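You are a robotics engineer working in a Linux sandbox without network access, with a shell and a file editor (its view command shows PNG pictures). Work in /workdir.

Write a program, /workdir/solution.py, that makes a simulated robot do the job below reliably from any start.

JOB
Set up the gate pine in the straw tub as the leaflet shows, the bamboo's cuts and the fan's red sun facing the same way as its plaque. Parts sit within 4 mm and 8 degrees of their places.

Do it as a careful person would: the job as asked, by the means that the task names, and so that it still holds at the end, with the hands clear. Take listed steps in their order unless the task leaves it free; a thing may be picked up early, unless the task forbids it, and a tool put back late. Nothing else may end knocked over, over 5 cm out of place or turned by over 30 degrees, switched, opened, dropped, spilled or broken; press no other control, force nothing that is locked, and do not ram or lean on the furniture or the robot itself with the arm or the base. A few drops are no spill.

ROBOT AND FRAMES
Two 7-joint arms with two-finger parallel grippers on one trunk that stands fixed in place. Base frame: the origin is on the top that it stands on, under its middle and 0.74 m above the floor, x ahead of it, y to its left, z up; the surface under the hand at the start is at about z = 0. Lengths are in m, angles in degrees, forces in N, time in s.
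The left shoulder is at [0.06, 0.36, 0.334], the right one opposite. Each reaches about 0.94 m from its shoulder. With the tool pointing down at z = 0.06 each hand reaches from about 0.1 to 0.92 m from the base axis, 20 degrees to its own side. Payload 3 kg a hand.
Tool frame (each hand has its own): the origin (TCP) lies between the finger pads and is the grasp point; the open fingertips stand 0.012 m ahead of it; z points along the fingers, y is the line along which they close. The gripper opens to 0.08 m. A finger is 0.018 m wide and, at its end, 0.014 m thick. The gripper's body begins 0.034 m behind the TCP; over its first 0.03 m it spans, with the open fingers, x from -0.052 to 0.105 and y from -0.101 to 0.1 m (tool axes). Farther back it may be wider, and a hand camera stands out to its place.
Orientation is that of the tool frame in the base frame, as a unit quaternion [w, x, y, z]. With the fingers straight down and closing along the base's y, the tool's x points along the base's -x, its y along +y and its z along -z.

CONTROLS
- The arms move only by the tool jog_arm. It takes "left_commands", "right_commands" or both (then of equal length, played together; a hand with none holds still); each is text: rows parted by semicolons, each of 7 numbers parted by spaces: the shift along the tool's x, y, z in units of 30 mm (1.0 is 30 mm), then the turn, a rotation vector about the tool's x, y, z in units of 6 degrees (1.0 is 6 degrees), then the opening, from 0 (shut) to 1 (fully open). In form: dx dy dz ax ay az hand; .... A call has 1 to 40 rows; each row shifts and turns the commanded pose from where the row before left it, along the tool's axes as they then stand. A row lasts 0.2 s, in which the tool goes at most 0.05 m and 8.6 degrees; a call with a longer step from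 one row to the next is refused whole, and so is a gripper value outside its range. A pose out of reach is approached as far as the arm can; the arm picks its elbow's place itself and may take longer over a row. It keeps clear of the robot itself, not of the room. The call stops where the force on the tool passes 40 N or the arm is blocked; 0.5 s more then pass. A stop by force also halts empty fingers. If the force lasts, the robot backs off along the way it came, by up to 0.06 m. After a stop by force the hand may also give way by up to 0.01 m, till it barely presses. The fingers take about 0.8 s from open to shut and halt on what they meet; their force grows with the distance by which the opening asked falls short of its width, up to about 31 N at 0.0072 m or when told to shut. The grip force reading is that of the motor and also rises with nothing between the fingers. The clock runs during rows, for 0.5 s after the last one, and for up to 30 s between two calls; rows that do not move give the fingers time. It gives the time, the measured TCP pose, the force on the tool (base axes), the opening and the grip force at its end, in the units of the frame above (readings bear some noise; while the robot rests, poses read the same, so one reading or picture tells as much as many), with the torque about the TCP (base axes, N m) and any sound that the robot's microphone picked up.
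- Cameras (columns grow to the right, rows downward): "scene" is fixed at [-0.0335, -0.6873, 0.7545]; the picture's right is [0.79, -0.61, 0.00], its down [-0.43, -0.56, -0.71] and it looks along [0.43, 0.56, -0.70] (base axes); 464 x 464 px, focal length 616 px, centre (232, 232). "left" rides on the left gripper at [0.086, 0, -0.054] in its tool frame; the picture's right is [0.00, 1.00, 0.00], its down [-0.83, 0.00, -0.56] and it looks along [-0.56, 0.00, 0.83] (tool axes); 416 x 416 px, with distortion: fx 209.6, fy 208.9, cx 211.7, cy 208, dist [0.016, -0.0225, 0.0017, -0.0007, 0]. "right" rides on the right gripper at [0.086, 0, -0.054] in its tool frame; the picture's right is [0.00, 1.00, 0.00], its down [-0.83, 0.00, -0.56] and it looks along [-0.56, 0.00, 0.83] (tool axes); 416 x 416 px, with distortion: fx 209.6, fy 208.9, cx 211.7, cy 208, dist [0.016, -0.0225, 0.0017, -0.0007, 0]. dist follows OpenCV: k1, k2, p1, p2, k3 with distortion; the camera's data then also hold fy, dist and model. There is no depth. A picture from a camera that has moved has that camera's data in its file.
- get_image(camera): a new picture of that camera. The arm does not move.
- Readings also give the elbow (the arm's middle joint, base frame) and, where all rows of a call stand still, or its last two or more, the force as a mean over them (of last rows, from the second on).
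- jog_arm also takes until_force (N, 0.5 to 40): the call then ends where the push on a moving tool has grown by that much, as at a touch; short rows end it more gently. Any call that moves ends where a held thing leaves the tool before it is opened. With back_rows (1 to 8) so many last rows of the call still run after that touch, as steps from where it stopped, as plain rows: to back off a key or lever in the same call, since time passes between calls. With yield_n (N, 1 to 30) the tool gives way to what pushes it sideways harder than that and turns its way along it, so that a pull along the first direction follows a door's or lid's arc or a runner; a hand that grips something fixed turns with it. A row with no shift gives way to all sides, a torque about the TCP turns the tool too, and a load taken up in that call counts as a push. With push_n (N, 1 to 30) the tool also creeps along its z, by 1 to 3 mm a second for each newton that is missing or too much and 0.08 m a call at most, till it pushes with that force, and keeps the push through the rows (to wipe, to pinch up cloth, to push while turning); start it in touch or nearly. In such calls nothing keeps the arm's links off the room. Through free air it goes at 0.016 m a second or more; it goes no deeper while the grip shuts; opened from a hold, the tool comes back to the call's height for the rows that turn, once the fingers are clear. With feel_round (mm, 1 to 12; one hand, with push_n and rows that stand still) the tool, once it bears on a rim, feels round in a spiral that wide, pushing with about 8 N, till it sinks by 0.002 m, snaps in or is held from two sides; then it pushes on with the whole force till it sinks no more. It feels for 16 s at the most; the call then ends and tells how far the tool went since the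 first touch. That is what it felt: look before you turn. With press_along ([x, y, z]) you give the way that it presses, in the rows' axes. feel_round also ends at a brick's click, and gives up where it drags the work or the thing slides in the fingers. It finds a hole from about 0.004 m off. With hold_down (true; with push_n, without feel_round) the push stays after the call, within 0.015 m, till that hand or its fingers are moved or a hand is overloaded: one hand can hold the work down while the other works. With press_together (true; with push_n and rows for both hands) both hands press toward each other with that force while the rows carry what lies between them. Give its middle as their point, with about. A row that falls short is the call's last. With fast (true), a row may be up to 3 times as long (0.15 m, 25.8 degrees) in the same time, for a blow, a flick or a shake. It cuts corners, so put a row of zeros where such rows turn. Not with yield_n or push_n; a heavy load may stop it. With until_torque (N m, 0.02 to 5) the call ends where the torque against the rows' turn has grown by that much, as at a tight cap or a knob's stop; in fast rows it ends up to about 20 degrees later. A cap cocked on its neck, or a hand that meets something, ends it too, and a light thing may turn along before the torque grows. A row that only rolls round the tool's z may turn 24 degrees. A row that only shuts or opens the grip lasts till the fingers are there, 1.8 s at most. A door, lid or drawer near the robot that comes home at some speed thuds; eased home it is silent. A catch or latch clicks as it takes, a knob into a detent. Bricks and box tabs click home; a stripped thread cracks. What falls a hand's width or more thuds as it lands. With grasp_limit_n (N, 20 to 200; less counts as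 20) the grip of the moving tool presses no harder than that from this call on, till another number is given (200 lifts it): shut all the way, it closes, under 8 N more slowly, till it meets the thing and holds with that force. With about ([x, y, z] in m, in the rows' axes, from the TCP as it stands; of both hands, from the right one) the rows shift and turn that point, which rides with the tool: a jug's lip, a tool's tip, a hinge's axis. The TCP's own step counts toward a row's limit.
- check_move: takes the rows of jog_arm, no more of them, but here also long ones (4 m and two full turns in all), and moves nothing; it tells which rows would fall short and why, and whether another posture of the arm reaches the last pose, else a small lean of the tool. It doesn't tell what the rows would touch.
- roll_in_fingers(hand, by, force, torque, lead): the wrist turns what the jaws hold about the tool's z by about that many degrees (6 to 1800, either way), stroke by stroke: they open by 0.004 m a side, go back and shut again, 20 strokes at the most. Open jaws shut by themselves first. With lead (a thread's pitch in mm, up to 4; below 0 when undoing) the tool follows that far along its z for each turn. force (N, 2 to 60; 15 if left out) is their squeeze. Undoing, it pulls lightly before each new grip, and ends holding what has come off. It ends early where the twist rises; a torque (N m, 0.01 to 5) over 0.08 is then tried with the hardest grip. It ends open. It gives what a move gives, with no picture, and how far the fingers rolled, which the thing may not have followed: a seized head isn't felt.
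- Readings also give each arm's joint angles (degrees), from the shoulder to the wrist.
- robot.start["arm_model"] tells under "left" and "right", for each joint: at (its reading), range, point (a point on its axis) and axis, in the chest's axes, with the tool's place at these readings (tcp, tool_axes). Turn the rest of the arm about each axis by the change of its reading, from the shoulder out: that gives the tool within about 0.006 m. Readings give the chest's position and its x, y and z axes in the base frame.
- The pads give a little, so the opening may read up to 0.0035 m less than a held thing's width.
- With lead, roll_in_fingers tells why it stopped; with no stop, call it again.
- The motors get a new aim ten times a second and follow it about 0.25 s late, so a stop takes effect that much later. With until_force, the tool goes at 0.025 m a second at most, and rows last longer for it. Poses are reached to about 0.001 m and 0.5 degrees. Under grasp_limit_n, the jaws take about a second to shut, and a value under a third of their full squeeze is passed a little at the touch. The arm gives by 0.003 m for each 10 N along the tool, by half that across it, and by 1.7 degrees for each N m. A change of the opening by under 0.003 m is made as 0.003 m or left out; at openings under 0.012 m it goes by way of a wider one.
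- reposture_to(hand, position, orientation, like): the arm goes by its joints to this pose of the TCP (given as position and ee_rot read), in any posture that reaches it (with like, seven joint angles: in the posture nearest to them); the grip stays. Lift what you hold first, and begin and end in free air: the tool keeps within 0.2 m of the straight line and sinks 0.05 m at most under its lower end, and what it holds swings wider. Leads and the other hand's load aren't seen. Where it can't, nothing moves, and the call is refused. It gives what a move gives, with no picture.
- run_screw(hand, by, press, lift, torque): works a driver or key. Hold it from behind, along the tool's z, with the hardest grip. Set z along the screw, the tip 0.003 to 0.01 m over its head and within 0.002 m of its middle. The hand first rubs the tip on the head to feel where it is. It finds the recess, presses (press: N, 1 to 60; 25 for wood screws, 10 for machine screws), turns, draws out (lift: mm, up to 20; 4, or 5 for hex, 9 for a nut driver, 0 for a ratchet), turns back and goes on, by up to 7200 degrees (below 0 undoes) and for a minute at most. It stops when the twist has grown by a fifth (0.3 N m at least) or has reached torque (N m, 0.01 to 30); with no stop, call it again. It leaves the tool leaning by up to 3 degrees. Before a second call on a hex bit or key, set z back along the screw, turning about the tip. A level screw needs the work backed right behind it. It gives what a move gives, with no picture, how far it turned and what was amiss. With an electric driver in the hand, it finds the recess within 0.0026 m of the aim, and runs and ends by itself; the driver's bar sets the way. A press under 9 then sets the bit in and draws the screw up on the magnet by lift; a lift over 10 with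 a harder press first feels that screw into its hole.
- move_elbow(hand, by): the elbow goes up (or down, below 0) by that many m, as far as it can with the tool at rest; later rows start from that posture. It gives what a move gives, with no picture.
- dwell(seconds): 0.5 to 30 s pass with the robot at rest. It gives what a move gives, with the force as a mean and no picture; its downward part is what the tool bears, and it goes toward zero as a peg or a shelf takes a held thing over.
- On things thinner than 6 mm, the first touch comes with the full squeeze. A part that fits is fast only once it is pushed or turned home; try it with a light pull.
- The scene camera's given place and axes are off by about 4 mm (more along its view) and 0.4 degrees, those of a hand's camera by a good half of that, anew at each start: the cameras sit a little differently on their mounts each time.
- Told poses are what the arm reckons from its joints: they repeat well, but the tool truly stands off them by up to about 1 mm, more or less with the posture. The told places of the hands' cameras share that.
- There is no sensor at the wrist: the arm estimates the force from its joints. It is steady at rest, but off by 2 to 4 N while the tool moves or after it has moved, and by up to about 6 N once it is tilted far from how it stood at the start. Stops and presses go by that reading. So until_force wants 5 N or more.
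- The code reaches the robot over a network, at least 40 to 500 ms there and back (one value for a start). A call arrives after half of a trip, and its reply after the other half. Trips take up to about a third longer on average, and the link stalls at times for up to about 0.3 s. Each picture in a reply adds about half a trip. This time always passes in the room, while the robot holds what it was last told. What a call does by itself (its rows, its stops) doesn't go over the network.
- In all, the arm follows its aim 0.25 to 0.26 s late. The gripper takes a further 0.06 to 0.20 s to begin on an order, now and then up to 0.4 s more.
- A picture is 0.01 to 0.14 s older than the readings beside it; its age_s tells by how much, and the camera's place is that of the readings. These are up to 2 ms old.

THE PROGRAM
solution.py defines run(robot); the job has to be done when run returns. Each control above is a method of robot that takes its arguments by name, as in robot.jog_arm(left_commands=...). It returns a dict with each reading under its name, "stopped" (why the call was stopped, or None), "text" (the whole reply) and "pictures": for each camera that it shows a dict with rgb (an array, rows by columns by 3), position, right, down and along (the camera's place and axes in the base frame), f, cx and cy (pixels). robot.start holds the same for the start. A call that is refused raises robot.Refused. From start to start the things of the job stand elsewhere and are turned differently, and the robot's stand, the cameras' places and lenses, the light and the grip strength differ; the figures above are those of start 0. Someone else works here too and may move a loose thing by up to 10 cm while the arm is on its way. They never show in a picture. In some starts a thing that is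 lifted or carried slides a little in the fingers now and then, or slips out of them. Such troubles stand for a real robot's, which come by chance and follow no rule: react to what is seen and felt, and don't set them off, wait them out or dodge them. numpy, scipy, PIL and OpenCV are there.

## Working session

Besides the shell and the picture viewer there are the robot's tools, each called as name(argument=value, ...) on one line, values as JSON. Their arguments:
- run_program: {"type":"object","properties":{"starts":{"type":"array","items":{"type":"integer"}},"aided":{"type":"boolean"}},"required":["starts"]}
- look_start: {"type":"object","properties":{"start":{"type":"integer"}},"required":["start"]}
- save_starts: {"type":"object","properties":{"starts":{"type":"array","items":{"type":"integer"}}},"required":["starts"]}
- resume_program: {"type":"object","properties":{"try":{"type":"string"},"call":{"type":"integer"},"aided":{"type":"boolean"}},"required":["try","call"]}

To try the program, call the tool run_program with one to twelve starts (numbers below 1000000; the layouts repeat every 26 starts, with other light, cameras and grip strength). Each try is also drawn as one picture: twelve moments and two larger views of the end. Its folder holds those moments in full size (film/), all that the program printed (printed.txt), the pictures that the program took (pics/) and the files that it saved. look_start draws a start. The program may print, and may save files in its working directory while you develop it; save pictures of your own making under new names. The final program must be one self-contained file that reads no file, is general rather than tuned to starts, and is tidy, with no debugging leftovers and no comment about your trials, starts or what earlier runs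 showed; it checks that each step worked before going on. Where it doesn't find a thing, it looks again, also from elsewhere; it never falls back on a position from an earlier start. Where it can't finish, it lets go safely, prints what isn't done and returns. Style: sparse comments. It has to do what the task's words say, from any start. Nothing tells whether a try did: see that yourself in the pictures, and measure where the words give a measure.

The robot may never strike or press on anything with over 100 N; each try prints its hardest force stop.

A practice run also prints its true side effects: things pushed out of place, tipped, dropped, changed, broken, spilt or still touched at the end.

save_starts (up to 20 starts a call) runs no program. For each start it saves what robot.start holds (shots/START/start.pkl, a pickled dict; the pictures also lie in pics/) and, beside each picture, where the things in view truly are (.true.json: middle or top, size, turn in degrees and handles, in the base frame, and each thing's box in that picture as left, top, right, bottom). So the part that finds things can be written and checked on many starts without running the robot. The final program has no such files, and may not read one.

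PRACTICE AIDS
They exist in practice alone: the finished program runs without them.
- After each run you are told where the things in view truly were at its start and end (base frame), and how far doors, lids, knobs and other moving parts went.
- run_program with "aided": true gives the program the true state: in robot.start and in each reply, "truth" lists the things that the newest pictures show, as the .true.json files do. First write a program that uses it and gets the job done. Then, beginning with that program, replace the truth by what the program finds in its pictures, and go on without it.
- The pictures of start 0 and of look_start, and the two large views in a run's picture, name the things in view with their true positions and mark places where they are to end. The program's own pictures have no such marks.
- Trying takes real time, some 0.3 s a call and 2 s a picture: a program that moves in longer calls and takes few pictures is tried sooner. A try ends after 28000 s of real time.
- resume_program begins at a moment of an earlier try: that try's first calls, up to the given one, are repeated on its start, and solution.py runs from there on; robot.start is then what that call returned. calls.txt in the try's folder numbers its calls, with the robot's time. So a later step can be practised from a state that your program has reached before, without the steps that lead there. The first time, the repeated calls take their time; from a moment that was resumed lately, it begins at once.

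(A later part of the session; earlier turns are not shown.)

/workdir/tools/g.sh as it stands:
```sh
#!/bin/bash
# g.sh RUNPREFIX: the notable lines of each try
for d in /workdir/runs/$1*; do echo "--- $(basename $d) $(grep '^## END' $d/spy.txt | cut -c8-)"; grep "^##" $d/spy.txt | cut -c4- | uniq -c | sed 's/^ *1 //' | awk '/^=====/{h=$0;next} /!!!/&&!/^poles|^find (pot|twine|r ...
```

run_program(starts=[165,158,166,186,168,156,157,159,161,162,163,167], aided=true)

```text
start 165: the program ran to its end; ended at 2230 s after 997 calls; force stops 0; side effects: none; picture: runs/027_start165/film.png
truly, at the start (base frame, m): straw tub middle [0.337, 0.18, 0.038], turned -92.0 degrees; tall bamboo pole middle [0.455, 0.456, 0.125], turned -60.0 degrees; medium bamboo pole middle [0.45, 0.402, 0.108], turned -135.0 degrees; short bamboo pole middle [0.46, 0.511, 0.09], turned -75.0 degrees; straw rope ring middle [0.323, 0.378, 0.007], turned -89.0 degrees; pine sprig middle [0.177, 0.296, 0.019], turned 178.0 degrees; pine sprig middle [0.179, -0.011, 0.019], turned -154.0 degrees; berry sprig middle [0.483, 0.21, 0.018], turned 11.0 degrees; ornamental cabbage middle [0.087, 0.146, 0.014], turned 79.0 degrees; twine ball middle [0.66, -0.31, 0.035], turned -90.0 degrees; pole stand middle [0.455, 0.456, 0.02], turned -95.0 degrees; leaflet middle [0.656, 0.285, 0.133], turned -83.0 degrees
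truly, at the end (base frame, m): straw tub middle [0.337, 0.18, 0.038], turned -92.0 degrees; tall bamboo pole middle [0.361, 0.179, 0.147], turned -92.0 degrees; medium bamboo pole middle [0.329, 0.196, 0.13], turned -91.0 degrees; short bamboo pole middle [0.328, 0.162, 0.112], turned -93.0 degrees; straw rope ring middle [0.338, 0.181, 0.082], turned 34.0 degrees; pine sprig middle [0.361, 0.113, 0.108], turned -25.0 degrees; pine sprig middle [0.365, 0.244, 0.108], turned -28.0 degrees; berry sprig middle [0.3, 0.237, 0.091], turned 43.0 degrees; ornamental cabbage middle [0.27, 0.181, 0.078], turned 103.0 degrees; gold fan middle [0.297, 0.124, 0.093], turned -93.0 degrees
The gate pine is set up.

start 158: the program ran to its end; ended at 1870 s after 799 calls; force stops 0; side effects: none; picture: runs/027_start158/film.png
truly, at the start (base frame, m): straw tub middle [0.25, 0.015, 0.038], turned -171.0 degrees; tall bamboo pole middle [0.443, 0.173, 0.125], turned -69.0 degrees; medium bamboo pole middle [0.43, 0.12, 0.108], turned -144.0 degrees; short bamboo pole middle [0.457, 0.226, 0.09], turned -84.0 degrees; straw rope ring middle [0.117, 0.204, 0.007], turned 85.0 degrees; pine sprig middle [0.042, -0.206, 0.019], turned 130.0 degrees; pine sprig middle [0.359, -0.439, 0.019], turned 92.0 degrees; berry sprig middle [0.509, -0.033, 0.018], turned 57.0 degrees; ornamental cabbage middle [0.077, -0.105, 0.014], turned 35.0 degrees; gold fan middle [0.36, -0.32, 0.069], turned -115.0 degrees; leaflet middle [0.687, 0.016, 0.133], turned -90.0 degrees; pole stand middle [0.443, 0.173, 0.02], turned -104.0 degrees; twine ball middle [0.66, -0.51, 0.035], turned -90.0 degrees; clay flower pot middle [0.66, 0.53, 0.07], turned -90.0 degrees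; sprig stand middle [0.32, -0.25, 0.021], turned -90.0 degrees
truly, at the end (base frame, m): straw tub middle [0.25, 0.015, 0.038], turned -171.0 degrees; tall bamboo pole middle [0.254, -0.01, 0.147], turned -172.0 degrees; medium bamboo pole middle [0.265, 0.026, 0.13], turned -171.0 degrees; short bamboo pole middle [0.233, 0.02, 0.112], turned -169.0 degrees; straw rope ring middle [0.252, 0.012, 0.082], turned -73.0 degrees; pine sprig middle [0.32, -0.002, 0.108], turned -133.0 degrees; pine sprig middle [0.19, -0.023, 0.108], turned 132.0 degrees; berry sprig middle [0.302, 0.062, 0.091], turned 145.0 degrees; ornamental cabbage middle [0.241, 0.08, 0.078], turned -32.0 degrees; gold fan middle [0.188, 0.042, 0.093], turned -171.0 degrees
no view of the short pole
no view of the short pole
The gate pine is set up.

start 166: the program ran to its end; ended at 1915 s after 845 calls; force stops 0; side effects: none; picture: runs/027_start166/film.png
truly, at the start (base frame, m): straw tub middle [0.415, 0.067, 0.038], turned -1.0 degrees; tall bamboo pole middle [0.423, 0.329, 0.125], turned -31.0 degrees; medium bamboo pole middle [0.445, 0.278, 0.108], turned -106.0 degrees; short bamboo pole middle [0.401, 0.379, 0.09], turned -46.0 degrees; straw rope ring middle [0.211, 0.271, 0.007], turned -132.0 degrees; pine sprig middle [0.208, -0.227, 0.018], turned 154.0 degrees; pine sprig middle [0.351, -0.318, 0.019], turned 120.0 degrees; berry sprig middle [0.165, 0.106, 0.018], turned 127.0 degrees; ornamental cabbage middle [0.222, -0.114, 0.015], turned -149.0 degrees; gold fan middle [0.36, -0.22, 0.069], turned -115.0 degrees; leaflet middle [0.663, 0.121, 0.133], turned -86.0 degrees; pole stand middle [0.423, 0.329, 0.02], turned -66.0 degrees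; twine ball middle [0.66, -0.41, 0.035], turned -90.0 degrees; clay flower pot middle [0.66, 0.63, 0.07], turned -90.0 degrees
truly, at the end (base frame, m): straw tub middle [0.415, 0.067, 0.038], turned -1.0 degrees; tall bamboo pole middle [0.415, 0.092, 0.147], turned 0.0 degrees; medium bamboo pole middle [0.398, 0.059, 0.13], turned -1.0 degrees; short bamboo pole middle [0.433, 0.059, 0.112], turned 0.0 degrees; straw rope ring middle [0.415, 0.071, 0.082], turned -8.0 degrees; pine sprig middle [0.481, 0.094, 0.108], turned 126.0 degrees; pine sprig middle [0.35, 0.095, 0.108], turned -155.0 degrees; berry sprig middle [0.358, 0.03, 0.091], turned 64.0 degrees; ornamental cabbage middle [0.415, 0.0, 0.078], turned -136.0 degrees; gold fan middle [0.472, 0.03, 0.093], turned 0.0 degrees
The gate pine is set up.

start 186: the program ran to its end; ended at 1892 s after 844 calls; force stops 0; side effects: none; picture: runs/027_start186/film.png
truly, at the start (base frame, m): straw tub middle [0.356, 0.016, 0.038], turned -102.0 degrees; tall bamboo pole middle [0.395, 0.246, 0.125], turned -67.0 degrees; medium bamboo pole middle [0.384, 0.192, 0.108], turned -142.0 degrees; short bamboo pole middle [0.405, 0.3, 0.09], turned -82.0 degrees; pine sprig middle [0.461, -0.142, 0.019], turned 122.0 degrees; berry sprig middle [0.195, -0.393, 0.04], turned -53.0 degrees; ornamental cabbage middle [0.486, -0.268, 0.014], turned -117.0 degrees; gold fan middle [0.307, -0.339, 0.069], turned -113.0 degrees; leaflet middle [0.666, -0.004, 0.133], turned -86.0 degrees; clay flower pot middle [0.66, 0.53, 0.07], turned -90.0 degrees; pole stand middle [0.395, 0.246, 0.02], turned -102.0 degrees; sprig stand middle [0.265, -0.27, 0.021], turned -88.0 degrees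; twine ball middle [0.66, -0.51, 0.035], turned -90.0 degrees
truly, at the end (base frame, m): straw tub middle [0.356, 0.016, 0.038], turned -102.0 degrees; tall bamboo pole middle [0.381, 0.01, 0.147], turned -102.0 degrees; medium bamboo pole middle [0.352, 0.034, 0.13], turned -102.0 degrees; short bamboo pole middle [0.345, 0.0, 0.112], turned -102.0 degrees; straw rope ring middle [0.359, 0.015, 0.082], turned 135.0 degrees; pine sprig middle [0.397, 0.075, 0.108], turned -37.0 degrees; pine sprig middle [0.368, -0.052, 0.108], turned -178.0 degrees; berry sprig middle [0.332, 0.079, 0.091], turned 114.0 degrees; ornamental cabbage middle [0.29, 0.029, 0.078], turned 66.0 degrees; gold fan middle [0.308, -0.032, 0.093], turned -103.0 degrees
the berry has moved
The gate pine is set up.

start 168: the program ran to its end; ended at 2045 s after 891 calls; force stops 0; side effects: none; picture: runs/027_start168/film.png
truly, at the start (base frame, m): straw tub middle [0.347, -0.01, 0.038], turned -90.0 degrees; tall bamboo pole middle [0.34, 0.252, 0.125], turned -52.0 degrees; medium bamboo pole middle [0.343, 0.197, 0.108], turned -127.0 degrees; short bamboo pole middle [0.338, 0.307, 0.09], turned -67.0 degrees; straw rope ring middle [0.146, 0.151, 0.007], turned 103.0 degrees; pine sprig middle [0.481, -0.011, 0.019], turned 159.0 degrees; pine sprig middle [0.186, -0.258, 0.019], turned -156.0 degrees; berry sprig middle [0.165, -0.061, 0.018], turned -170.0 degrees; ornamental cabbage middle [0.376, -0.423, 0.014], turned -102.0 degrees; gold fan middle [0.427, -0.291, 0.069], turned -112.0 degrees; leaflet middle [0.645, -0.018, 0.133], turned -91.0 degrees; sprig stand middle [0.383, -0.223, 0.021], turned -87.0 degrees; pole stand middle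 [0.34, 0.252, 0.02], turned -87.0 degrees; twine ball middle [0.66, -0.51, 0.035], turned -90.0 degrees; clay flower pot middle [0.66, 0.53, 0.07], turned -90.0 degrees
truly, at the end (base frame, m): straw tub middle [0.346, -0.008, 0.038], turned -90.0 degrees; tall bamboo pole middle [0.371, -0.008, 0.147], turned -89.0 degrees; medium bamboo pole middle [0.338, 0.008, 0.13], turned -92.0 degrees; short bamboo pole middle [0.338, -0.026, 0.112], turned -88.0 degrees; straw rope ring middle [0.348, -0.008, 0.082], turned -65.0 degrees; pine sprig middle [0.372, -0.073, 0.108], turned 31.0 degrees; pine sprig middle [0.371, 0.058, 0.108], turned -67.0 degrees; berry sprig middle [0.308, 0.049, 0.091], turned -81.0 degrees; ornamental cabbage middle [0.278, -0.009, 0.078], turned 49.0 degrees; gold fan middle [0.309, -0.066, 0.093], turned -89.0 degrees
the left arm did not get through: stopped in row 12 (left hand): the force on the tool changed by as
The gate pine is set up.

start 156: the program ran to its end; ended at 1793 s after 813 calls; force stops 0; side effects: none; picture: runs/027_start156/film.png
truly, at the start (base frame, m): straw tub middle [0.263, -0.027, 0.038], turned -76.0 degrees; tall bamboo pole middle [0.372, 0.279, 0.125], turned -87.0 degrees; medium bamboo pole middle [0.343, 0.232, 0.108], turned -162.0 degrees; straw rope ring middle [0.167, 0.196, 0.007], turned -1.0 degrees; pine sprig middle [0.454, -0.173, 0.019], turned 171.0 degrees; pine sprig middle [0.343, -0.402, 0.019], turned -90.0 degrees; berry sprig middle [0.579, -0.237, 0.018], turned 39.0 degrees; ornamental cabbage middle [0.456, -0.041, 0.014], turned -151.0 degrees; gold fan middle [0.36, -0.32, 0.069], turned -115.0 degrees; leaflet middle [0.646, 0.116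, 0.133], turned -84.0 degrees; twine ball middle [0.66, -0.51, 0.035], turned -90.0 degrees; clay flower pot middle [0.66, 0.53, 0.07], turned -90.0 degrees; sprig stand middle [0.32, -0.25, 0.021], turned -90.0 degrees; pole stand middle [0.372, 0.279, 0.02], turned -122.0 degrees
truly, at the end (base frame, m): straw tub middle [0.263, -0.027, 0.038], turned -76.0 degrees; tall bamboo pole middle [0.288, -0.021, 0.147], turned -76.0 degrees; medium bamboo pole middle [0.251, -0.013, 0.13], turned -77.0 degrees; short bamboo pole middle [0.259, -0.045, 0.112], turned -75.0 degrees; straw rope ring middle [0.265, -0.026, 0.082], turned 72.0 degrees; pine sprig middle [0.305, -0.085, 0.108], turned -131.0 degrees; pine sprig middle [0.272, 0.042, 0.108], turned -163.0 degrees; berry sprig middle [0.213, 0.019, 0.091], turned 11.0 degrees; ornamental cabbage middle [0.198, -0.043, 0.078], turned -48.0 degrees; gold fan middle [0.24, -0.092, 0.093], turned -76.0 degrees
the pine did not go in
The gate pine is set up.

start 157: the program ran to its end; ended at 2924 s after 1377 calls; force stops 0; side effects: none; picture: runs/027_start157/film.png
truly, at the start (base frame, m): straw tub middle [0.256, 0.101, 0.038], turned -158.0 degrees; tall bamboo pole middle [0.452, 0.352, 0.125], turned -56.0 degrees; medium bamboo pole middle [0.451, 0.297, 0.108], turned -131.0 degrees; short bamboo pole middle [0.453, 0.407, 0.09], turned -71.0 degrees; straw rope ring middle [0.264, 0.388, 0.007], turned 16.0 degrees; pine sprig middle [0.355, -0.328, 0.019], turned -82.0 degrees; pine sprig middle [0.476, 0.02, 0.019], turned 144.0 degrees; berry sprig middle [0.461, -0.178, 0.018], turned -51.0 degrees; gold fan middle [0.36, -0.22, 0.069], turned -115.0 degrees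; leaflet middle [0.675, 0.029, 0.133], turned -89.0 degrees; pole stand middle [0.452, 0.352, 0.02], turned -91.0 degrees; clay flower pot middle [0.66, 0.63, 0.07], turned -90.0 degrees; sprig stand middle [0.32, -0.15, 0.021], turned -90.0 degrees
truly, at the end (base frame, m): straw tub middle [0.256, 0.101, 0.038], turned -158.0 degrees; tall bamboo pole middle [0.266, 0.078, 0.147], turned -157.0 degrees; medium bamboo pole middle [0.269, 0.115, 0.13], turned -156.0 degrees; short bamboo pole middle [0.237, 0.102, 0.112], turned -157.0 degrees; straw rope ring middle [0.256, 0.099, 0.082], turned 170.0 degrees; pine sprig middle [0.327, 0.102, 0.108], turned -52.0 degrees; pine sprig middle [0.206, 0.051, 0.108], turned 164.0 degrees; berry sprig middle [0.295, 0.158, 0.091], turned -19.0 degrees; ornamental cabbage middle [0.23, 0.163, 0.078], turned -43.0 degrees; gold fan middle [0.189, 0.113, 0.093], turned -157.0 degrees
the left arm has no way down with the short pole
the left arm has no way down with the short pole
the pine has moved
the cabbage has moved
the berry has moved
The gate pine is set up.

start 159: the program ran to its end; ended at 1652 s after 768 calls; force stops 0; side effects: none; picture: runs/027_start159/film.png
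truly, at the start (base frame, m): straw tub middle [0.422, 0.146, 0.038], turned 101.0 degrees; tall bamboo pole middle [0.445, 0.407, 0.125], turned -66.0 degrees; medium bamboo pole middle [0.434, 0.353, 0.108], turned -141.0 degrees; short bamboo pole middle [0.455, 0.461, 0.09], turned -81.0 degrees; straw rope ring middle [0.263, 0.323, 0.007], turned -97.0 degrees; pine sprig middle [0.148, -0.075, 0.019], turned 24.0 degrees; pine sprig middle [0.14, 0.165, 0.019], turned 180.0 degrees; berry sprig middle [0.315, -0.295, 0.018], turned 111.0 degrees; ornamental cabbage middle [0.464, -0.165, 0.014], turned -24.0 degrees; gold fan middle [0.36, -0.17, 0.069], turned -115.0 degrees; pole stand middle [0.445, 0.407, 0.02], turned -101.0 degrees; leaflet middle [0.646, 0.249, 0.133], turned -91.0 degrees; clay flower pot middle [0.66, 0.68, 0.07], turned -90.0 degrees; sprig stand middle [0.32, -0.1, 0.021], turned -90.0 degrees
truly, at the end (base frame, m): straw tub middle [0.422, 0.146, 0.038], turned 101.0 degrees; tall bamboo pole middle [0.397, 0.141, 0.147], turned 103.0 degrees; medium bamboo pole middle [0.432, 0.132, 0.13], turned 102.0 degrees; short bamboo pole middle [0.426, 0.164, 0.112], turned 100.0 degrees; straw rope ring middle [0.418, 0.145, 0.082], turned -94.0 degrees; pine sprig middle [0.384, 0.206, 0.108], turned -11.0 degrees; pine sprig middle [0.408, 0.076, 0.108], turned 124.0 degrees; berry sprig middle [0.47, 0.097, 0.091], turned -120.0 degrees; ornamental cabbage middle [0.488, 0.159, 0.078], turned 127.0 degrees; gold fan middle [0.447, 0.209, 0.093], turned 105.0 degrees
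The gate pine is set up.

start 161: the program ran to its end; ended at 1975 s after 847 calls; force stops 0; side effects: none; picture: runs/027_start161/film.png
truly, at the start (base frame, m): straw tub middle [0.339, 0.069, 0.038], turned -178.0 degrees; tall bamboo pole middle [0.39, 0.288, 0.125], turned -54.0 degrees; medium bamboo pole middle [0.391, 0.233, 0.108], turned -129.0 degrees; short bamboo pole middle [0.39, 0.343, 0.09], turned -69.0 degrees; straw rope ring middle [0.102, 0.172, 0.007], turned -175.0 degrees; pine sprig middle [0.073, -0.15, 0.019], turned -1.0 degrees; pine sprig middle [0.392, -0.276, 0.019], turned 19.0 degrees; berry sprig middle [0.391, -0.118, 0.018], turned 41.0 degrees; ornamental cabbage middle [0.158, -0.09, 0.014], turned -23.0 degrees; gold fan middle [0.31, -0.27, 0.069], turned -115.0 degrees; pole stand middle [0.39, 0.288, 0.02], turned -89.0 degrees; leaflet middle [0.573, -0.002, 0.133], turned -89.0 degrees; clay flower pot middle [0.61, 0.58, 0.07], turned -90.0 degrees; twine ball middle [0.61, -0.46, 0.035], turned -90.0 degrees; sprig stand middle [0.27, -0.2, 0.021], turned -90.0 degrees
truly, at the end (base frame, m): straw tub middle [0.293, 0.108, 0.038], turned -178.0 degrees; tall bamboo pole middle [0.295, 0.083, 0.147], turned -178.0 degrees; medium bamboo pole middle [0.309, 0.116, 0.13], turned -177.0 degrees; short bamboo pole middle [0.276, 0.116, 0.112], turned -178.0 degrees; straw rope ring middle [0.293, 0.105, 0.082], turned -21.0 degrees; pine sprig middle [0.361, 0.083, 0.108], turned 108.0 degrees; pine sprig middle [0.229, 0.078, 0.108], turned 131.0 degrees; berry sprig middle [0.349, 0.147, 0.091], turned -42.0 degrees; ornamental cabbage middle [0.292, 0.174, 0.078], turned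 -30.0 degrees; gold fan middle [0.235, 0.144, 0.093], turned -178.0 degrees
no clear way for the left arm
The gate pine is set up.

start 162: the program ran to its end; ended at 1632 s after 784 calls; force stops 0; side effects: none; picture: runs/027_start162/film.png
truly, at the start (base frame, m): straw tub middle [0.382, 0.012, 0.038], turned -91.0 degrees; tall bamboo pole middle [0.366, 0.278, 0.125], turned -77.0 degrees; medium bamboo pole middle [0.346, 0.227, 0.108], turned -152.0 degrees; short bamboo pole middle [0.387, 0.329, 0.09], turned -92.0 degrees; straw rope ring middle [0.135, 0.156, 0.007], turned 25.0 degrees; pine sprig middle [0.2, 0.08, 0.019], turned 22.0 degrees; pine sprig middle [0.444, -0.312, 0.019], turned 162.0 degrees; berry sprig middle [0.447, -0.151, 0.018], turned -176.0 degrees; gold fan middle [0.341, -0.29, 0.069], turned -122.0 degrees; leaflet middle [0.636, -0.033, 0.133], turned -80.0 degrees; sprig stand middle [0.31, -0.216, 0.021], turned -97.0 degrees; clay flower pot middle [0.66, 0.53, 0.07], turned -90.0 degrees; pole stand middle [0.366, 0.278, 0.02], turned -112.0 degrees; twine ball middle [0.66, -0.51, 0.035], turned -90.0 degrees
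truly, at the end (base frame, m): straw tub middle [0.382, 0.012, 0.038], turned -91.0 degrees; tall bamboo pole middle [0.406, 0.012, 0.147], turned -91.0 degrees; medium bamboo pole middle [0.375, 0.029, 0.13], turned -90.0 degrees; short bamboo pole middle [0.374, -0.005, 0.112], turned -91.0 degrees; straw rope ring middle [0.383, 0.012, 0.082], turned -73.0 degrees; pine sprig middle [0.408, -0.055, 0.108], turned 174.0 degrees; pine sprig middle [0.41, 0.078, 0.108], turned -64.0 degrees; berry sprig middle [0.346, 0.07, 0.091], turned -26.0 degrees; ornamental cabbage middle [0.315, 0.013, 0.078], turned 33.0 degrees; gold fan middle [0.345, -0.045, 0.093], turned -90.0 degrees
The gate pine is set up.

start 163: the program ran to its end; ended at 1810 s after 826 calls; force stops 0; side effects: none; picture: runs/027_start163/film.png
truly, at the start (base frame, m): straw tub middle [0.347, 0.09, 0.038], turned -90.0 degrees; tall bamboo pole middle [0.432, 0.366, 0.125], turned -81.0 degrees; medium bamboo pole middle [0.408, 0.316, 0.108], turned -156.0 degrees; short bamboo pole middle [0.456, 0.415, 0.09], turned -96.0 degrees; straw rope ring middle [0.216, 0.345, 0.007], turned -62.0 degrees; pine sprig middle [0.465, 0.084, 0.019], turned 17.0 degrees; pine sprig middle [0.11, -0.178, 0.019], turned -45.0 degrees; berry sprig middle [0.228, 0.186, 0.018], turned 0.0 degrees; ornamental cabbage middle [0.521, -0.274, 0.014], turned -15.0 degrees; gold fan middle [0.36, -0.22, 0.069], turned -115.0 degrees; leaflet middle [0.658, 0.097, 0.133], turned -91.0 degrees; pole stand middle [0.432, 0.366, 0.02], turned -116.0 degrees; twine ball middle [0.66, -0.41, 0.035], turned -90.0 degrees; clay flower pot middle [0.66, 0.63, 0.07], turned -90.0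 degrees
truly, at the end (base frame, m): straw tub middle [0.337, 0.062, 0.038], turned -90.0 degrees; tall bamboo pole middle [0.361, 0.061, 0.147], turned -90.0 degrees; medium bamboo pole middle [0.329, 0.079, 0.13], turned -89.0 degrees; short bamboo pole middle [0.329, 0.045, 0.112], turned -90.0 degrees; straw rope ring middle [0.34, 0.061, 0.082], turned 97.0 degrees; pine sprig middle [0.364, -0.004, 0.108], turned 162.0 degrees; pine sprig middle [0.364, 0.128, 0.108], turned -52.0 degrees; berry sprig middle [0.3, 0.12, 0.091], turned -61.0 degrees; ornamental cabbage middle [0.27, 0.062, 0.078], turned 108.0 degrees; gold fan middle [0.3, 0.004, 0.093], turned -89.0 degrees
The gate pine is set up.

start 167: the program ran to its end; ended at 1716 s after 832 calls; force stops 0; side effects: none; picture: runs/027_start167/film.png
truly, at the start (base frame, m): straw tub middle [0.359, 0.016, 0.038], turned -87.0 degrees; tall bamboo pole middle [0.424, 0.234, 0.125], turned -76.0 degrees; medium bamboo pole middle [0.404, 0.182, 0.108], turned -151.0 degrees; short bamboo pole middle [0.444, 0.285, 0.09], turned -91.0 degrees; straw rope ring middle [0.168, 0.177, 0.007], turned 125.0 degrees; pine sprig middle [0.459, -0.136, 0.019], turned 115.0 degrees; pine sprig middle [0.161, -0.192, 0.019], turned 167.0 degrees; berry sprig middle [0.132, 0.006, 0.018], turned 143.0 degrees; ornamental cabbage middle [0.414, -0.221, 0.037], turned -94.0 degrees; gold fan middle [0.399, -0.346, 0.069], turned -104.0 degrees; leaflet middle [0.654, 0.013, 0.133], turned -92.0 degrees; clay flower pot middle [0.66, 0.53, 0.07], turned -90.0 degrees; pole stand middle [0.424, 0.234, 0.02], turned -111.0 degrees; sprig stand middle [0.347, -0.285, 0.021],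 turned -79.0 degrees; twine ball middle [0.66, -0.51, 0.035], turned -90.0 degrees
truly, at the end (base frame, m): straw tub middle [0.358, 0.017, 0.038], turned -86.0 degrees; tall bamboo pole middle [0.383, 0.019, 0.147], turned -87.0 degrees; medium bamboo pole middle [0.348, 0.034, 0.13], turned -87.0 degrees; short bamboo pole middle [0.352, 0.0, 0.112], turned -88.0 degrees; straw rope ring middle [0.361, 0.017, 0.082], turned -13.0 degrees; pine sprig middle [0.379, 0.084, 0.108], turned -64.0 degrees; pine sprig middle [0.388, -0.047, 0.108], turned 170.0 degrees; berry sprig middle [0.316, 0.072, 0.091], turned 0.0 degrees; ornamental cabbage middle [0.29, 0.013, 0.078], turned 86.0 degrees; gold fan middle [0.324, -0.043, 0.093], turned -86.0 degrees
The gate pine is set up.
```

```bash
cd /workdir && tools/g.sh 027 170
```

```text
--- 027_start156 real 2792 cpu 437 pics 194
===== tall pole tall pole t=131
SNUG short pole 11.6
===== pine left pine t=872
NEWS cabbage e[-8.0, -0.6, 3.5] t-3.5 y0.0 !!!
FEEL 
PRINT the pine did not go in
NEWS cabbage e[-0.1, -5.3, 3.5] t-3.5 y0.0 !!!
fit pine [119, 120, 121] NO q [0.36, 0.29, 0.48] sd [0.59, 0.64, 0.91] 0.0 e[0.0, -2.0, 10.3] t-0.2 y0.0 !!! tub e[-0.5, -1.6, -0.5] t0.0 y-0.3
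fit pine [119, 120, 121, 122] ok q [0.35, 0.29, 0.49, 0.37] sd [0.49, 0.63, 0.72] 0.0 e[-0.1, -2.3, 9.5] t0.2 y0.0 !!! tub e[-0.7, -1.8, -0.5] t0.0 y-0.3
===== cabbage cabbage t=1216
fit cabbage [151, 152, 153, 154] NO q [0.7, 0.64, 0.69, 0.63] sd [2.32, 3.37, 0.35] 0.0 e[0.2, -4.0, 0.3] t4.5 y0.0 !!! tub e[1.5, -1.3, -0.5] t0.0 y-0.2
fit cabbage [151, 152, 153, 154, 155] NO q [0.7, 0.64, 0.68, 0.63, 0.74] sd [2.33, 3.38, 0.33] 0.0 e[0.0, -4.2, 0.2] t4.9 y0.0 !!! tub e[1.3, -1.5, -0.5] t0.0 y-0.2
===== pine left pine t=1638
fit pine [182, 183, 184, 185] ok q [0.39, 0.28, 0.21, 0.43] sd [0.57, 0.77, 0.72] 0.0 e[0.6, -1.7, 7.3] t0.2 y0.0 !!! tub e[0.1, -1.2, -0.5] t0.0 y-0.1
===== cabbage cabbage t=1698
fit cabbage [188, 189] NO q [0.68, 0.65] sd [2.33, 3.39, 0.6] 0.0 e[-2.8, -5.7, 1.2] t8.1 y0.0 !!! tub e[0.8, -1.0, -0.5] t0.0 y0.0
fit cabbage [188, 189, 190] NO q [0.68, 0.64, 0.68] sd [2.36, 3.34, 0.46] 0.0 e[-3.1, -5.7, 1.2] t8.7 y0.0 !!! tub e[1.0, -0.9, -0.5] t0.0 y0.2
===== fan fan t=1747
PRINT The gate pine is set up.
--- 027_start157 real 3974 cpu 847 pics 320
find pine q0.77 e[-0.6, -0.9, 8.4] t0.2 y0.0 !!!
find pine q0.77 e[-1.1, 0.9, 7.2] t2.4 y0.0 !!!
find berry q0.88 e[-0.9, -0.3, 9.2] t-1.0 y0.0 !!!
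find cabbage q0.53 e[1.6, -0.6, 7.5] t-1.0 y0.0 !!!
find fan q0.41 e[-0.7, -3.0, 11.8] t1.0 y0.4 !!!
NEWS ring e[-1.8, 4.8, -0.5] t0.0 y0.0 !!!
NEWS pine e[-9.5, 2.6, 8.3] t0.5 y0.0 !!!
NEWS cabbage e[4.8, 9.0, 7.6] t-1.1 y0.0 !!!
NEWS pine e[1.4, 16.6, 8.2] t0.1 y0.0 !!!
NEWS berry e[1.3, 18.4, 8.4] t2.1 y0.0 !!!
===== tall pole tall pole t=139
NEWS berry e[-4.9, 1.0, 8.5] t2.1 y0.0 !!!
NEWS pine e[-6.7, 0.9, 8.2] t0.0 y0.0 !!!
NEWS cabbage e[2.4, 1.9, 7.5] t-1.0 y0.0 !!!
NEWS cabbage e[9.8, 4.7, 7.4] t-1.0 y0.0 !!!
NEWS cabbage e[1.5, 3.0, 7.5] t-0.8 y0.0 !!!
NEWS pine e[-0.3, 13.0, 6.6] t4.1 y0.0 !!!
NEWS berry e[-5.9, 12.3, 8.3] t2.2 y0.0 !!!
SNUG short pole 8.5
===== medium pole medium pole t=234
NEWS pine e[-15.5, 19.7, 8.2] t-0.0 y0.0 !!!
NEWS berry e[-15.0, 20.2, 7.7] t4.8 y0.0 !!!
NEWS pine e[-9.5, 2.9, 8.0] t0.6 y0.0 !!!
===== short pole short pole t=360
NEWS pine e[-0.7, 2.0, 6.7] t4.1 y0.0 !!!
NEWS berry e[-4.4, 1.3, 7.7] t4.8 y0.0 !!!
PRINT the left arm has no way down with the short pole
SNUG left 13.6
SNUG left 13.6
NEWS pine e[-1.9, -3.2, 7.9] t0.6 y0.0 !!!
SNUG right 12.1
NEWS ring e[4.4, -2.5, -0.5] t0.0 y0.0 !!!
SNUG left 7.2
NEWS berry e[-11.3, 10.5, 7.7] t4.8 y0.0 !!!
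SNUG left 16.7
NEWS berry e[0.1, 1.0, 7.7] t4.8 y0.0 !!!
SNUG right 15.2
SNUG right 15.6
NEWS cabbage e[0.4, -3.2, 7.5] t-0.8 y0.0 !!!
SNUG left 7.5
NEWS berry e[-10.7, 9.1, 7.6] t4.8 y0.0 !!!
SNUG left 19.7
NEWS berry e[0.1, 0.3, 7.6] t4.8 y0.0 !!!
SNUG right 18.2
SNUG right 18.4
SNUG left 7.2
NEWS berry e[-11.9, 9.2, 7.6] t4.9 y0.0 !!!
SNUG left 22.6
fit short pole [109, 110, 108] NO q [0.66, 0.78, 0.63] sd [0.5, 0.39, 0.43] 2.2 e[-0.3, 0.1, -6.2] t1.0 y11.0 !!! tub 
NEWS cabbage e[8.0, 1.3, 7.5] t-1.0 y0.0 !!!
NEWS berry e[-1.9, 4.6, 7.7] t4.8 y0.0 !!!
put_down
NEWS pine e[5.9, -6.6, 6.4] t4.9 y0.0 !!!
SNUG short pole 11.1
SHOVE ('tub', 'right', np.float64(0.7), array([0.144, 0.099, 0.049]), array([0.035, 0.   , 0.   ]))
SHOVE None
NEWS pine e[0.9, 2.5, 6.4] t4.9 y0.0 !!!
NEWS ring e[-3.9, -3.7, -0.5] t0.0 y0.0 !!!
NEWS berry e[-4.4, -3.6, 7.9] t5.0 y0.0 !!!
NEWS cabbage e[1.2, -4.2, 7.5] t-1.0 y0.0 !!!
gauge 10.1
NEWS berry e[-2.5, 3.4, 7.8] t4.9 y0.0 !!!
SNUG left 7.1
NEWS berry e[-4.9, 21.5, 7.8] t4.9 y0.0 !!!
PRINT the left arm has no way down with the short pole
NEWS berry e[-6.2, 0.4, 7.8] t4.9 y0.0 !!!
NEWS cabbage e[10.6, 0.0, 7.6] t-2.4 y0.0 !!!
NEWS cabbage e[0.2, -2.6, 7.7] t-2.4 y0.0 !!!
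put_down
NEWS short pole e[6.0, -18.7, 7.4] t-7.2 y-17.4 !!!
SNUG short pole 14.2
SHOVE None
SNUG right 16.4
SNUG left 9.3
NEWS ring e[-1.8, 6.2, -0.5] t0.0 y0.0 !!!
NEWS pine e[-8.0, 10.9, 6.4] t4.9 y0.0 !!!
===== ring ring t=1727
NEWS pine e[-2.5, 7.8, 6.5] t4.9 y0.0 !!!
NEWS cabbage e[4.6, 3.7, 7.7] t-2.5 y0.0 !!!
NEWS pine e[-0.0, 0.5, 6.5] t4.9 y0.0 !!!
NEWS pine e[-2.5, 7.2, 6.5] t4.8 y0.0 !!!
NEWS berry e[-4.0, 8.4, 7.8] t4.8 y0.0 !!!
NEWS pine e[-8.1, 3.9, 7.9] t0.6 y0.0 !!!
NEWS berry e[-9.0, 14.8, 7.8] t4.8 y0.0 !!!
NEWS cabbage e[3.6, 14.4, 7.8] t-2.5 y0.0 !!!
NEWS pine e[-10.4, 22.0, 6.5] t4.8 y0.0 !!!
===== pine right pine t=2030
NEWS pine e[2.5, -2.0, 7.9] t0.5 y0.0 !!!
NEWS pine e[-4.3, 3.5, 7.3] t0.6 y0.0 !!!
NEWS pine e[2.1, -1.8, 7.3] t0.7 y0.0 !!!
NEWS pine e[-4.7, 2.2, 6.9] t0.5 y0.0 !!!
NEWS pine e[-0.7, 2.1, 6.5] t4.9 y0.0 !!!
NEWS berry e[-4.7, 1.5, 7.9] t4.9 y0.0 !!!
NEWS cabbage e[7.7, 5.3, 7.7] t-2.5 y0.0 !!!
NEWS pine e[-3.7, 16.1, 6.5] t4.9 y0.0 !!!
NEWS berry e[-4.2, 16.3, 7.8] t4.9 y0.0 !!!
gauge 9.0
fit pine [231, 232] ok q [0.47, 0.48] sd [0.67, 0.84, 0.73] 0.0 e[-1.8, 1.9, 6.3] t1.0 y0.0 !!! tub e[-0.8, 1.7, -0.5] t0.0 y0.5
===== pine left pine t=2174
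NEWS pine e[1.0, 4.1, 6.3] t5.0 y0.0 !!!
NEWS pine e[1.5, -2.1, 6.1] t5.6 y0.0 !!!
NEWS pine e[2.3, 5.2, 5.9] t5.6 y0.0 !!!
NEWS pine e[2.8, -2.0, 5.9] t5.5 y0.0 !!!
NEWS pine e[1.2, 6.4, 5.5] t5.6 y0.0 !!!
NEWS pine e[1.7, 1.3, 5.4] t5.7 y0.0 !!!
PRINT the pine has moved
NEWS berry e[-0.6, -12.4, 7.6] t4.9 y0.0 !!!
NEWS berry e[-7.6, 14.5, 7.6] t5.0 y0.0 !!!
===== fan fan t=2316
NEWS berry e[-3.7, -0.2, 7.6] t5.0 y0.0 !!!
===== cabbage cabbage t=2407
NEWS cabbage e[-0.7, 0.1, 7.7] t-3.1 y0.0 !!!
NEWS cabbage e[-1.6, 11.5, 7.2] t-3.1 y0.0 !!!
NEWS cabbage e[-0.6, 0.7, 7.3] t-3.6 y0.0 !!!
NEWS cabbage e[13.7, 0.9, 6.9] t-3.3 y0.0 !!!
NEWS cabbage e[-5.3, 1.6, 6.8] t-3.2 y0.0 !!!
PRINT the cabbage has moved
NEWS berry e[-8.0, 17.0, 7.7] t4.9 y0.0 !!!
===== berry berry t=2613
NEWS berry e[-1.6, 5.5, 7.7] t4.9 y0.0 !!!
NEWS berry e[0.9, -5.2, 7.6] t4.6 y0.0 !!!
NEWS berry e[-1.4, 4.4, 7.4] t4.7 y0.0 !!!
NEWS berry e[4.3, -2.1, 7.0] t4.8 y0.0 !!!
NEWS berry e[-1.0, 7.2, 6.9] t5.0 y0.0 !!!
NEWS berry e[-2.3, -2.9, 6.9] t5.0 y0.0 !!!
PRINT the berry has moved
===== pine right pine t=2838
fit pine [310, 311] ok q [0.38, 0.43] sd [0.84, 1.24, 1.24] 0.0 e[-1.8, 2.7, 4.6] t2.2 y0.0 !!! tub e[-0.8, 1.8, -0.5] t0.0 y0.4
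===== fan fan t=2899
PRINT The gate pine is set up.
--- 027_start158 real 2848 cpu 459 pics 178
===== short pole short pole t=281
NEWS pine e[-8.0, -4.0, -0.5] t-1.1 y0.0 !!!
PRINT no view of the short pole
PRINT no view of the short pole
===== fan fan t=1839
PRINT The gate pine is set up.
--- 027_start159 real 2572 cpu 401 pics 192
===== medium pole medium pole t=343
NEWS cabbage e[-5.6, 9.0, 1.5] t-0.7 y0.0 !!!
===== short pole short pole t=459
NEWS berry e[0.8, -8.2, -0.5] t-0.8 y0.0 !!!
===== ring ring t=560
NEWS pine e[5.5, -6.6, 0.0] t-0.0 y0.0 !!!
NEWS pine e[-7.4, -7.3, -0.1] t-0.1 y0.0 !!!
===== pine right pine t=781
NEWS pine e[-0.8, 5.2, -0.1] t-0.4 y0.0 !!!
NEWS berry e[2.6, -6.3, -0.3] t-0.8 y0.0 !!!
fit pine [104, 105] ok q [0.4, 0.43] sd [0.71, 0.81, 0.98] 0.0 e[-1.2, -1.1, 8.4] t0.3 y0.0 !!! tub e[-2.0, -1.2, -0.5] t0.0 y-0.1
===== pine left pine t=915
fit pine [122, 123] ok q [0.42, 0.42] sd [0.65, 0.83, 0.8] 0.0 e[-1.8, -1.0, 10.5] t-0.5 y0.0 !!! tub e[-1.5, 0.3, -0.5] t0.0 y-0.1
===== fan fan t=1081
NEWS berry e[0.2, -5.2, -0.3] t-0.7 y0.0 !!!
===== cabbage cabbage t=1227
NEWS berry e[0.3, 10.7, -0.3] t-1.0 y0.0 !!!
===== ring ring t=1530
fit ring [179, 180] NO q [0.65, 0.58] sd [0.47, 0.57, 0.82] 0.0 e[1.4, -0.1, -0.3] t6.2 y0.0 !!! tub 
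===== pine right pine t=1552
fit pine [182, 183] ok q [0.39, 0.4] sd [0.9, 0.95, 0.96] 0.0 e[-2.4, -0.9, 4.4] t0.7 y0.0 !!! tub e[-1.7, -1.1, -0.5] t0.0 y0.1
===== pine left pine t=1576
fit pine [184, 185] ok q [0.43, 0.42] sd [0.73, 0.87, 0.82] 0.0 e[-1.7, 0.3, 8.8] t1.4 y0.0 !!! tub e[-1.6, 0.3, -0.5] t0.0 y-0.1
===== fan fan t=1629
PRINT The gate pine is set up.
--- 027_start161 real 3140 cpu 528 pics 202
MOVED straw tub [0.339, 0.069, 0.038] -178.0 -> [0.293, 0.108, 0.038] -178.0 0
NEWS pine e[2.6, 8.1, 1.1] t3.9 y0.0 !!!
===== pine left pine t=925
fit pine [115, 116] ok q [0.39, 0.42] sd [0.75, 0.86, 0.71] 0.0 e[-1.3, -0.0, 5.4] t0.1 y0.0 !!! tub e[-0.9, -0.4, -0.5] t0.0 y-0.2
===== fan fan t=1107
PRINT no clear way for the left arm
===== ring ring t=1800
fit ring [187, 188] NO q [0.73, 0.64] sd [0.48, 0.49, 0.58] 0.0 e[-1.2, 1.1, -0.3] t5.8 y0.0 !!! tub e[-0.9, 0.2, -0.5] t0.0 y-0.1
===== pine right pine t=1837
fit pine [190, 191] NO q [0.36, 0.36] sd [0.92, 1.07, 1.25] 0.0 e[-1.2, 0.3, 8.2] t0.6 y0.0 !!! tub 
fit pine [190, 191, 192] ok q [0.37, 0.34, 0.42] sd [0.58, 0.72, 0.88] 0.0 e[-0.5, 0.1, 10.8] t1.4 y0.0 !!! tub e[-0.7, -0.0, -0.5] t0.0 y-0.3
===== pine left pine t=1872
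fit pine [193, 194] NO q [0.3, 0.31] sd [0.99, 0.87, 0.95] 0.0 e[-2.3, -0.8, 4.6] t0.7 y0.0 !!! tub e[-1.2, -0.9, -0.5] t0.0 y-0.3
===== fan fan t=1950
PRINT The gate pine is set up.
--- 027_start162 real 2541 cpu 406 pics 182
find fan q0.41 e[0.0, -1.0, 1.4] t3.1 y-179.7 !!!
===== medium pole medium pole t=202
slippage 13.0 e[-3.0, -4.0, -4.0] t4.7 y-7.8 !!!
===== ring ring t=415
MOVED pine sprig [0.2, 0.08, 0.019] 22.0 -> [0.221, 0.084, 0.019] 16.0 90
===== pine left pine t=598
fit pine [85, 86] ok q [0.37, 0.42] sd [0.78, 0.67, 1.04] 0.0 e[-0.3, -2.7, 11.3] t1.1 y0.0 !!! tub e[-0.2, -2.2, -0.5] t0.0 y0.4
===== pine right pine t=716
fit pine [97, 98] NO q [0.47, 0.34] sd [0.93, 0.7, 0.89] 0.0 e[-0.9, -0.5, 11.5] t-1.1 y0.0 !!! tub e[-0.6, -0.5, -0.5] t0.0 y0.1
fit pine [97, 98, 99] ok q [0.42, 0.38, 0.38] sd [0.61, 0.64, 0.87] 0.0 e[-0.9, -1.4, 11.2] t-0.7 y0.0 !!! tub e[-0.7, -0.9, -0.5] t0.0 y0.1
===== pine left pine t=1509
fit pine [171, 172] NO q [0.36, 0.35] sd [0.8, 0.65, 1.26] 0.0 e[-0.1, -1.7, 17.2] t1.1 y0.0 !!! tub e[-0.4, -2.1, -0.5] t0.0 y0.3
fit pine [171, 172, 173] ok q [0.49, 0.34, 0.49] sd [0.66, 0.69, 0.67] 0.0 e[0.7, -2.0, 5.6] t0.9 y0.0 !!! tub e[0.1, -1.8, -0.5] t0.0 y0.2
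===== fan fan t=1593
PRINT The gate pine is set up.
--- 027_start163 real 2862 cpu 462 pics 184
MOVED straw tub [0.347, 0.09, 0.038] -90.0 -> [0.341, 0.072, 0.038] -90.0 0
NEWS tub e[0.2, 5.4, -0.5] t0.0 y-0.0 !!!
MOVED straw tub [0.341, 0.072, 0.038] -90.0 -> [0.337, 0.062, 0.038] -90.0 0
NEWS ring e[0.2, 12.7, -0.5] t0.0 y0.0 !!!
NEWS pine e[-1.1, 8.1, 0.9] t3.8 y0.0 !!!
===== ring ring t=502
SNUG ring 9.0
===== pine left pine t=1703
fit pine [175, 176] ok q [0.43, 0.36] sd [0.94, 1.2, 1.04] 0.0 e[-1.3, 0.3, 5.4] t0.6 y0.0 !!! tub 
===== fan fan t=1772
PRINT The gate pine is set up.
--- 027_start165 real 3340 cpu 595 pics 236
find pole stand q0.54 e[4.0, 3.6, -0.0] t0.0 y-0.3 !!!
find fan q0.55 e[0.3, -0.5, -2.3] t0.8 y-179.2 !!!
NEWS pine e[3.6, 3.4, 2.5] t2.5 y0.0 !!!
===== tall pole tall pole t=234
NEWS pine e[-5.9, -4.2, 1.3] t0.5 y0.0 !!!
NEWS cabbage e[1.5, -7.2, 2.1] t-1.3 y0.0 !!!
===== ring ring t=557
NEWS cabbage e[4.1, -7.4, 2.3] t-1.2 y0.0 !!!
NEWS pine e[5.4, -4.3, 2.5] t2.6 y0.0 !!!
NEWS cabbage e[11.2, 0.7, 2.2] t-1.1 y0.0 !!!
slippage 5.5 e[3.4, 1.8, -3.8] t0.8 y0.0 !!!
NEWS pine e[-3.1, 8.0, 2.4] t2.8 y0.0 !!!
NEWS pine e[-7.7, 3.9, 1.1] t0.5 y0.0 !!!
===== pine left pine t=858
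NEWS pine e[2.1, -7.6, 2.4] t2.6 y0.0 !!!
NEWS cabbage e[4.1, -6.3, 2.2] t-1.1 y0.0 !!!
slippage 14.4 e[5.2, 0.5, -1.0] t6.6 y0.0 !!!
fit pine [111, 112] ok q [0.4, 0.45] sd [0.93, 0.8, 1.06] 0.0 e[-0.2, -1.7, 6.4] t1.9 y0.0 !!! tub e[-2.0, -2.0, -0.5] t0.0 y-0.8
===== pine right pine t=987
NEWS cabbage e[10.9, -1.2, 2.2] t-0.9 y0.0 !!!
gauge 18.8
fit pine [133, 134] ok q [0.37, 0.42] sd [0.7, 1.08, 1.42] 0.0 e[0.5, 3.6, 14.1] t0.5 y0.0 !!! tub 
gauge 12.6
NOJOG
fit pine [147, 148] NO q [0.31, 0.35] sd [0.74, 1.17, 1.37] 0.0 e[-0.6, 3.5, 13.1] t1.1 y0.0 !!! tub 
fit pine [147, 148, 149] NO q [0.33, 0.34, 0.4] sd [0.64, 0.68, 0.86] 0.0 e[-1.4, 2.8, 13.5] t1.7 y0.0 !!! tub e[-1.1, 2.6, -0.5] t0.0 y-0.5
fit pine [147, 148, 149, 150] ok q [0.33, 0.38, 0.39, 0.33] sd [0.51, 0.6, 0.73] 0.0 e[-1.1, 2.8, 15.7] t1.3 y0.0 !!! tub e[-0.9, 2.6, -0.5] t0.0 y-0.4
gauge 15.3
NOJOG
===== fan fan t=1550
fit fan [165, 166] ok q [0.58, 0.64] sd [0.79, 0.58, 0.6] 0.4 e[2.3, 1.5, -0.9] t0.2 y-179.8 !!! tub 
gauge 57.3
slippage 7.4 e[1.1, -1.9, -6.7] t0.9 y-2.4 !!!
===== cabbage cabbage t=1721
fit cabbage [197, 198] NO q [0.67, 0.79] sd [3.95, 1.41, 0.77] 0.0 e[2.3, 1.5, -0.2] t7.6 y0.0 !!! tub 
fit cabbage [197, 198, 199] NO q [0.67, 0.77, 0.65] sd [3.94, 1.34, 0.5] 0.0 e[1.7, -0.6, 1.1] t9.1 y0.0 !!! tub e[0.7, 1.9, -0.5] t0.0 y-0.5
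===== berry berry t=1879
SNUG berry 13.6
SNUG left 4.6
===== ring ring t=2099
fit ring [222, 223] NO q [0.69, 0.44] sd [0.52, 0.59, 1.02] 0.0 e[3.4, -1.5, 1.6] t11.2 y0.0 !!! tub e[-1.2, 1.3, -0.5] t0.0 y-0.3
fit ring [222, 223, 224] ok q [0.72, 0.47, 0.52] sd [0.45, 0.43, 0.58] 0.0 e[2.5, 0.8, -2.2] t4.2 y0.0 !!! tub e[-0.0, 0.9, -0.5] t0.0 y-0.2
===== pine left pine t=2125
fit pine [225, 226] ok q [0.44, 0.5] sd [0.96, 0.76, 0.94] 0.0 e[0.7, -1.5, 5.6] t1.1 y0.0 !!! tub e[-1.1, -2.6, -0.5] t0.0 y-0.4
===== cabbage cabbage t=2168
fit cabbage [231, 232] NO q [0.69, 0.61] sd [2.04, 1.33, 0.73] 0.0 e[1.6, 5.3, -1.6] t3.0 y0.0 !!! tub 
===== fan fan t=2205
PRINT The gate pine is set up.
--- 027_start166 real 3158 cpu 530 pics 197
===== pine left pine t=756
slippage 15.6 e[4.0, 2.5, -10.1] t3.5 y0.0 !!!
fit pine [98, 99, 97] NO q [0.44, 0.29, 0.5] sd [1.46, 1.13, 0.95] 0.0 e[-0.6, 1.5, -6.0] t-0.3 y0.0 !!! tub e[-0.5, 0.6, -0.5] t0.0 y0.4
gauge 14.5
fit pine [103, 104] NO q [0.35, 0.35] sd [0.81, 0.92, 1.25] 0.0 e[1.3, 2.3, 10.4] t-0.1 y0.0 !!! tub e[1.3, 1.9, -0.5] t0.0 y0.3
fit pine [103, 104, 105] NO q [0.33, 0.42, 0.3] sd [0.61, 0.67, 0.55] 0.0 e[0.8, 2.5, 6.1] t-0.3 y0.0 !!! tub e[0.7, 1.9, -0.5] t0.0 y0.4
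fit pine [103, 104, 105, 106] ok q [0.34, 0.43, 0.3, 0.5] sd [0.58, 0.66, 0.6] 0.0 e[0.8, 2.7, 5.5] t-0.1 y0.0 !!! tub e[0.8, 1.9, -0.5] t0.0 y0.3
===== fan fan t=1217
fit fan [136, 135] NO q [0.56, 0.57] sd [0.58, 0.51, 0.6] 0.2 e[0.8, 0.4, -1.0] t1.1 y-4.3 !!! tub e[-0.7, 0.8, -0.5] t0.0 y0.2
slippage 11.4 e[2.3, 3.9, 1.1] t5.3 y2.3 !!!
===== fan fan t=1886
PRINT The gate pine is set up.
--- 027_start167 real 2714 cpu 411 pics 193
find fan q0.41 e[-0.2, 0.8, 3.2] t0.4 y-179.7 !!!
===== pine left pine t=850
fit pine [113, 114] ok q [0.45, 0.46] sd [0.67, 0.82, 0.86] 0.0 e[-2.8, -2.4, 7.5] t4.4 y0.0 !!! tub e[-1.4, -1.9, -0.5] t0.0 y-0.2
gauge 9.9
===== fan fan t=1169
fit fan [137, 138] ok q [0.68, 0.65] sd [0.56, 0.76, 0.46] 0.7 e[-0.3, 0.3, -1.7] t1.5 y4.9 !!! tub 
===== pine left pine t=1609
fit pine [182, 183] NO q [0.36, 0.44] sd [0.67, 0.7, 0.76] 0.0 e[-2.3, -1.7, 13.2] t1.6 y0.0 !!! tub e[-1.2, -1.9, -0.5] t0.0 y-0.5
fit pine [182, 183, 184] ok q [0.45, 0.45, 0.38] sd [0.64, 0.71, 0.83] 0.0 e[-1.3, -2.8, 9.5] t1.5 y0.0 !!! tub e[-1.2, -2.0, -0.5] t0.0 y-0.5
===== fan fan t=1690
PRINT The gate pine is set up.
--- 027_start168 real 3887 cpu 1022 pics 199
find fan q0.44 e[-0.5, 0.4, -0.8] t0.6 y179.9 !!!
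===== short pole short pole t=227
slippage 7.7 e[-3.4, -1.9, -3.3] t2.3 y-4.6 !!!
===== medium pole medium pole t=420
NEWS pine e[0.5, 7.8, 2.3] t2.2 y0.0 !!!
===== pine right pine t=727
SHOVE ('pine', 'right', np.float64(3.4), array([ 0.503, -0.026,  0.03 ]), array([-0.006,  0.034,  0.   ]))
SHOVE ('tub', 'right', np.float64(0.5), array([ 0.437, -0.084,  0.049]), array([-0.027,  0.022,  0.   ]))
PRINT the left arm did not get through: stopped in row 12 (left hand): the force on the tool changed by as much as was asked; the commanded pose now lies on the row's lin
SHOVE ('pine', 'left', np.float64(2.2), array([0.466, 0.092, 0.03 ]), array([ 0.006, -0.034,  0.   ]))
SHOVE ('pine', 'right', np.float64(2.4), array([0.471, 0.057, 0.03 ]), array([ 0.018, -0.03 ,  0.   ]))
fit pine [112, 113] ok q [0.43, 0.43] sd [0.72, 0.73, 0.91] 0.0 e[-1.8, 0.4, 9.5] t1.4 y0.0 !!! tub e[-1.3, -1.0, -0.5] t0.0 y0.3
===== pine left pine t=1256
fit pine [124, 125, 126] ok q [0.45, 0.35, 0.42] sd [0.74, 0.64, 0.76] 0.0 e[-1.0, -1.4, 6.8] t0.3 y0.0 !!! tub e[-1.3, -1.6, -0.5] t0.0 y0.3
===== fan fan t=1378
fit fan [127, 128] ok q [0.6, 0.68] sd [0.58, 0.75, 0.51] 0.7 e[-0.9, -0.8, -2.2] t0.9 y4.5 !!! tub 
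===== cabbage cabbage t=1499
NEWS twine e[-14.9, -0.1, -0.0] t0.0 y0.0 !!!
===== fan fan t=2005
PRINT The gate pine is set up.
--- 027_start186 real 3562 cpu 867 pics 201
===== medium pole medium pole t=251
slippage 34.1 e[10.5, -10.4, -1.3] t9.4 y-10.7 !!!
gauge 34.2
===== pine right pine t=872
fit pine [108, 109] NO q [0.47, 0.35] sd [0.86, 1.21, 1.24] 0.0 e[-1.7, 1.2, 6.3] t1.0 y0.0 !!! tub e[-0.6, 0.8, -0.5] t0.0 y-0.1
===== berry berry t=1347
SHOVE ('berry', 'left', np.float64(0.8), array([ 0.197, -0.321,  0.074]), array([ 0.018, -0.03 ,  0.   ]))
fit berry [150, 151] ok q [0.49, 0.47] sd [0.56, 0.65, 0.56] 0.0 e[-32.1, 380.4, 74.7] t0.0 y0.0 !!! tub 
PRINT the berry has moved
fit berry [153, 154] NO q [0.35, 0.28] sd [0.65, 0.83, 1.68] 0.0 e[-26.4, 420.2, 68.9] t-29.0 y0.0 !!! tub 
fit berry [153, 154, 155] NO q [0.29, 0.26, 0.29] sd [0.9, 0.88, 0.73] 0.0 e[-12.0, 387.7, 16.5] t8.0 y0.0 !!! tub 
fit berry [153, 154, 155, 156] NO q [0.29, 0.22, 0.22, 0.14] sd [0.74, 0.82, 0.82] 0.0 e[-9.5, 382.8, 18.8] t5.5 y0.0 !!! tub 
fit berry [153, 154, 155, 156, 157] NO q [0.27, 0.23, 0.19, 0.14, 0.07] sd [0.71, 0.67, 0.9] 0.0 e[-5.7, 376.5, 19.7] t4.1 y0.0 !!! tub 
===== short pole short pole t=1704
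fit short pole [183, 184] NO q [0.7, 0.0] sd [1.41, 3.34, 0.61] 0.9 e[3.9, -0.9, 1.4] t4.5 y1.6 !!! tub 
===== fan fan t=1860
PRINT The gate pine is set up.
```

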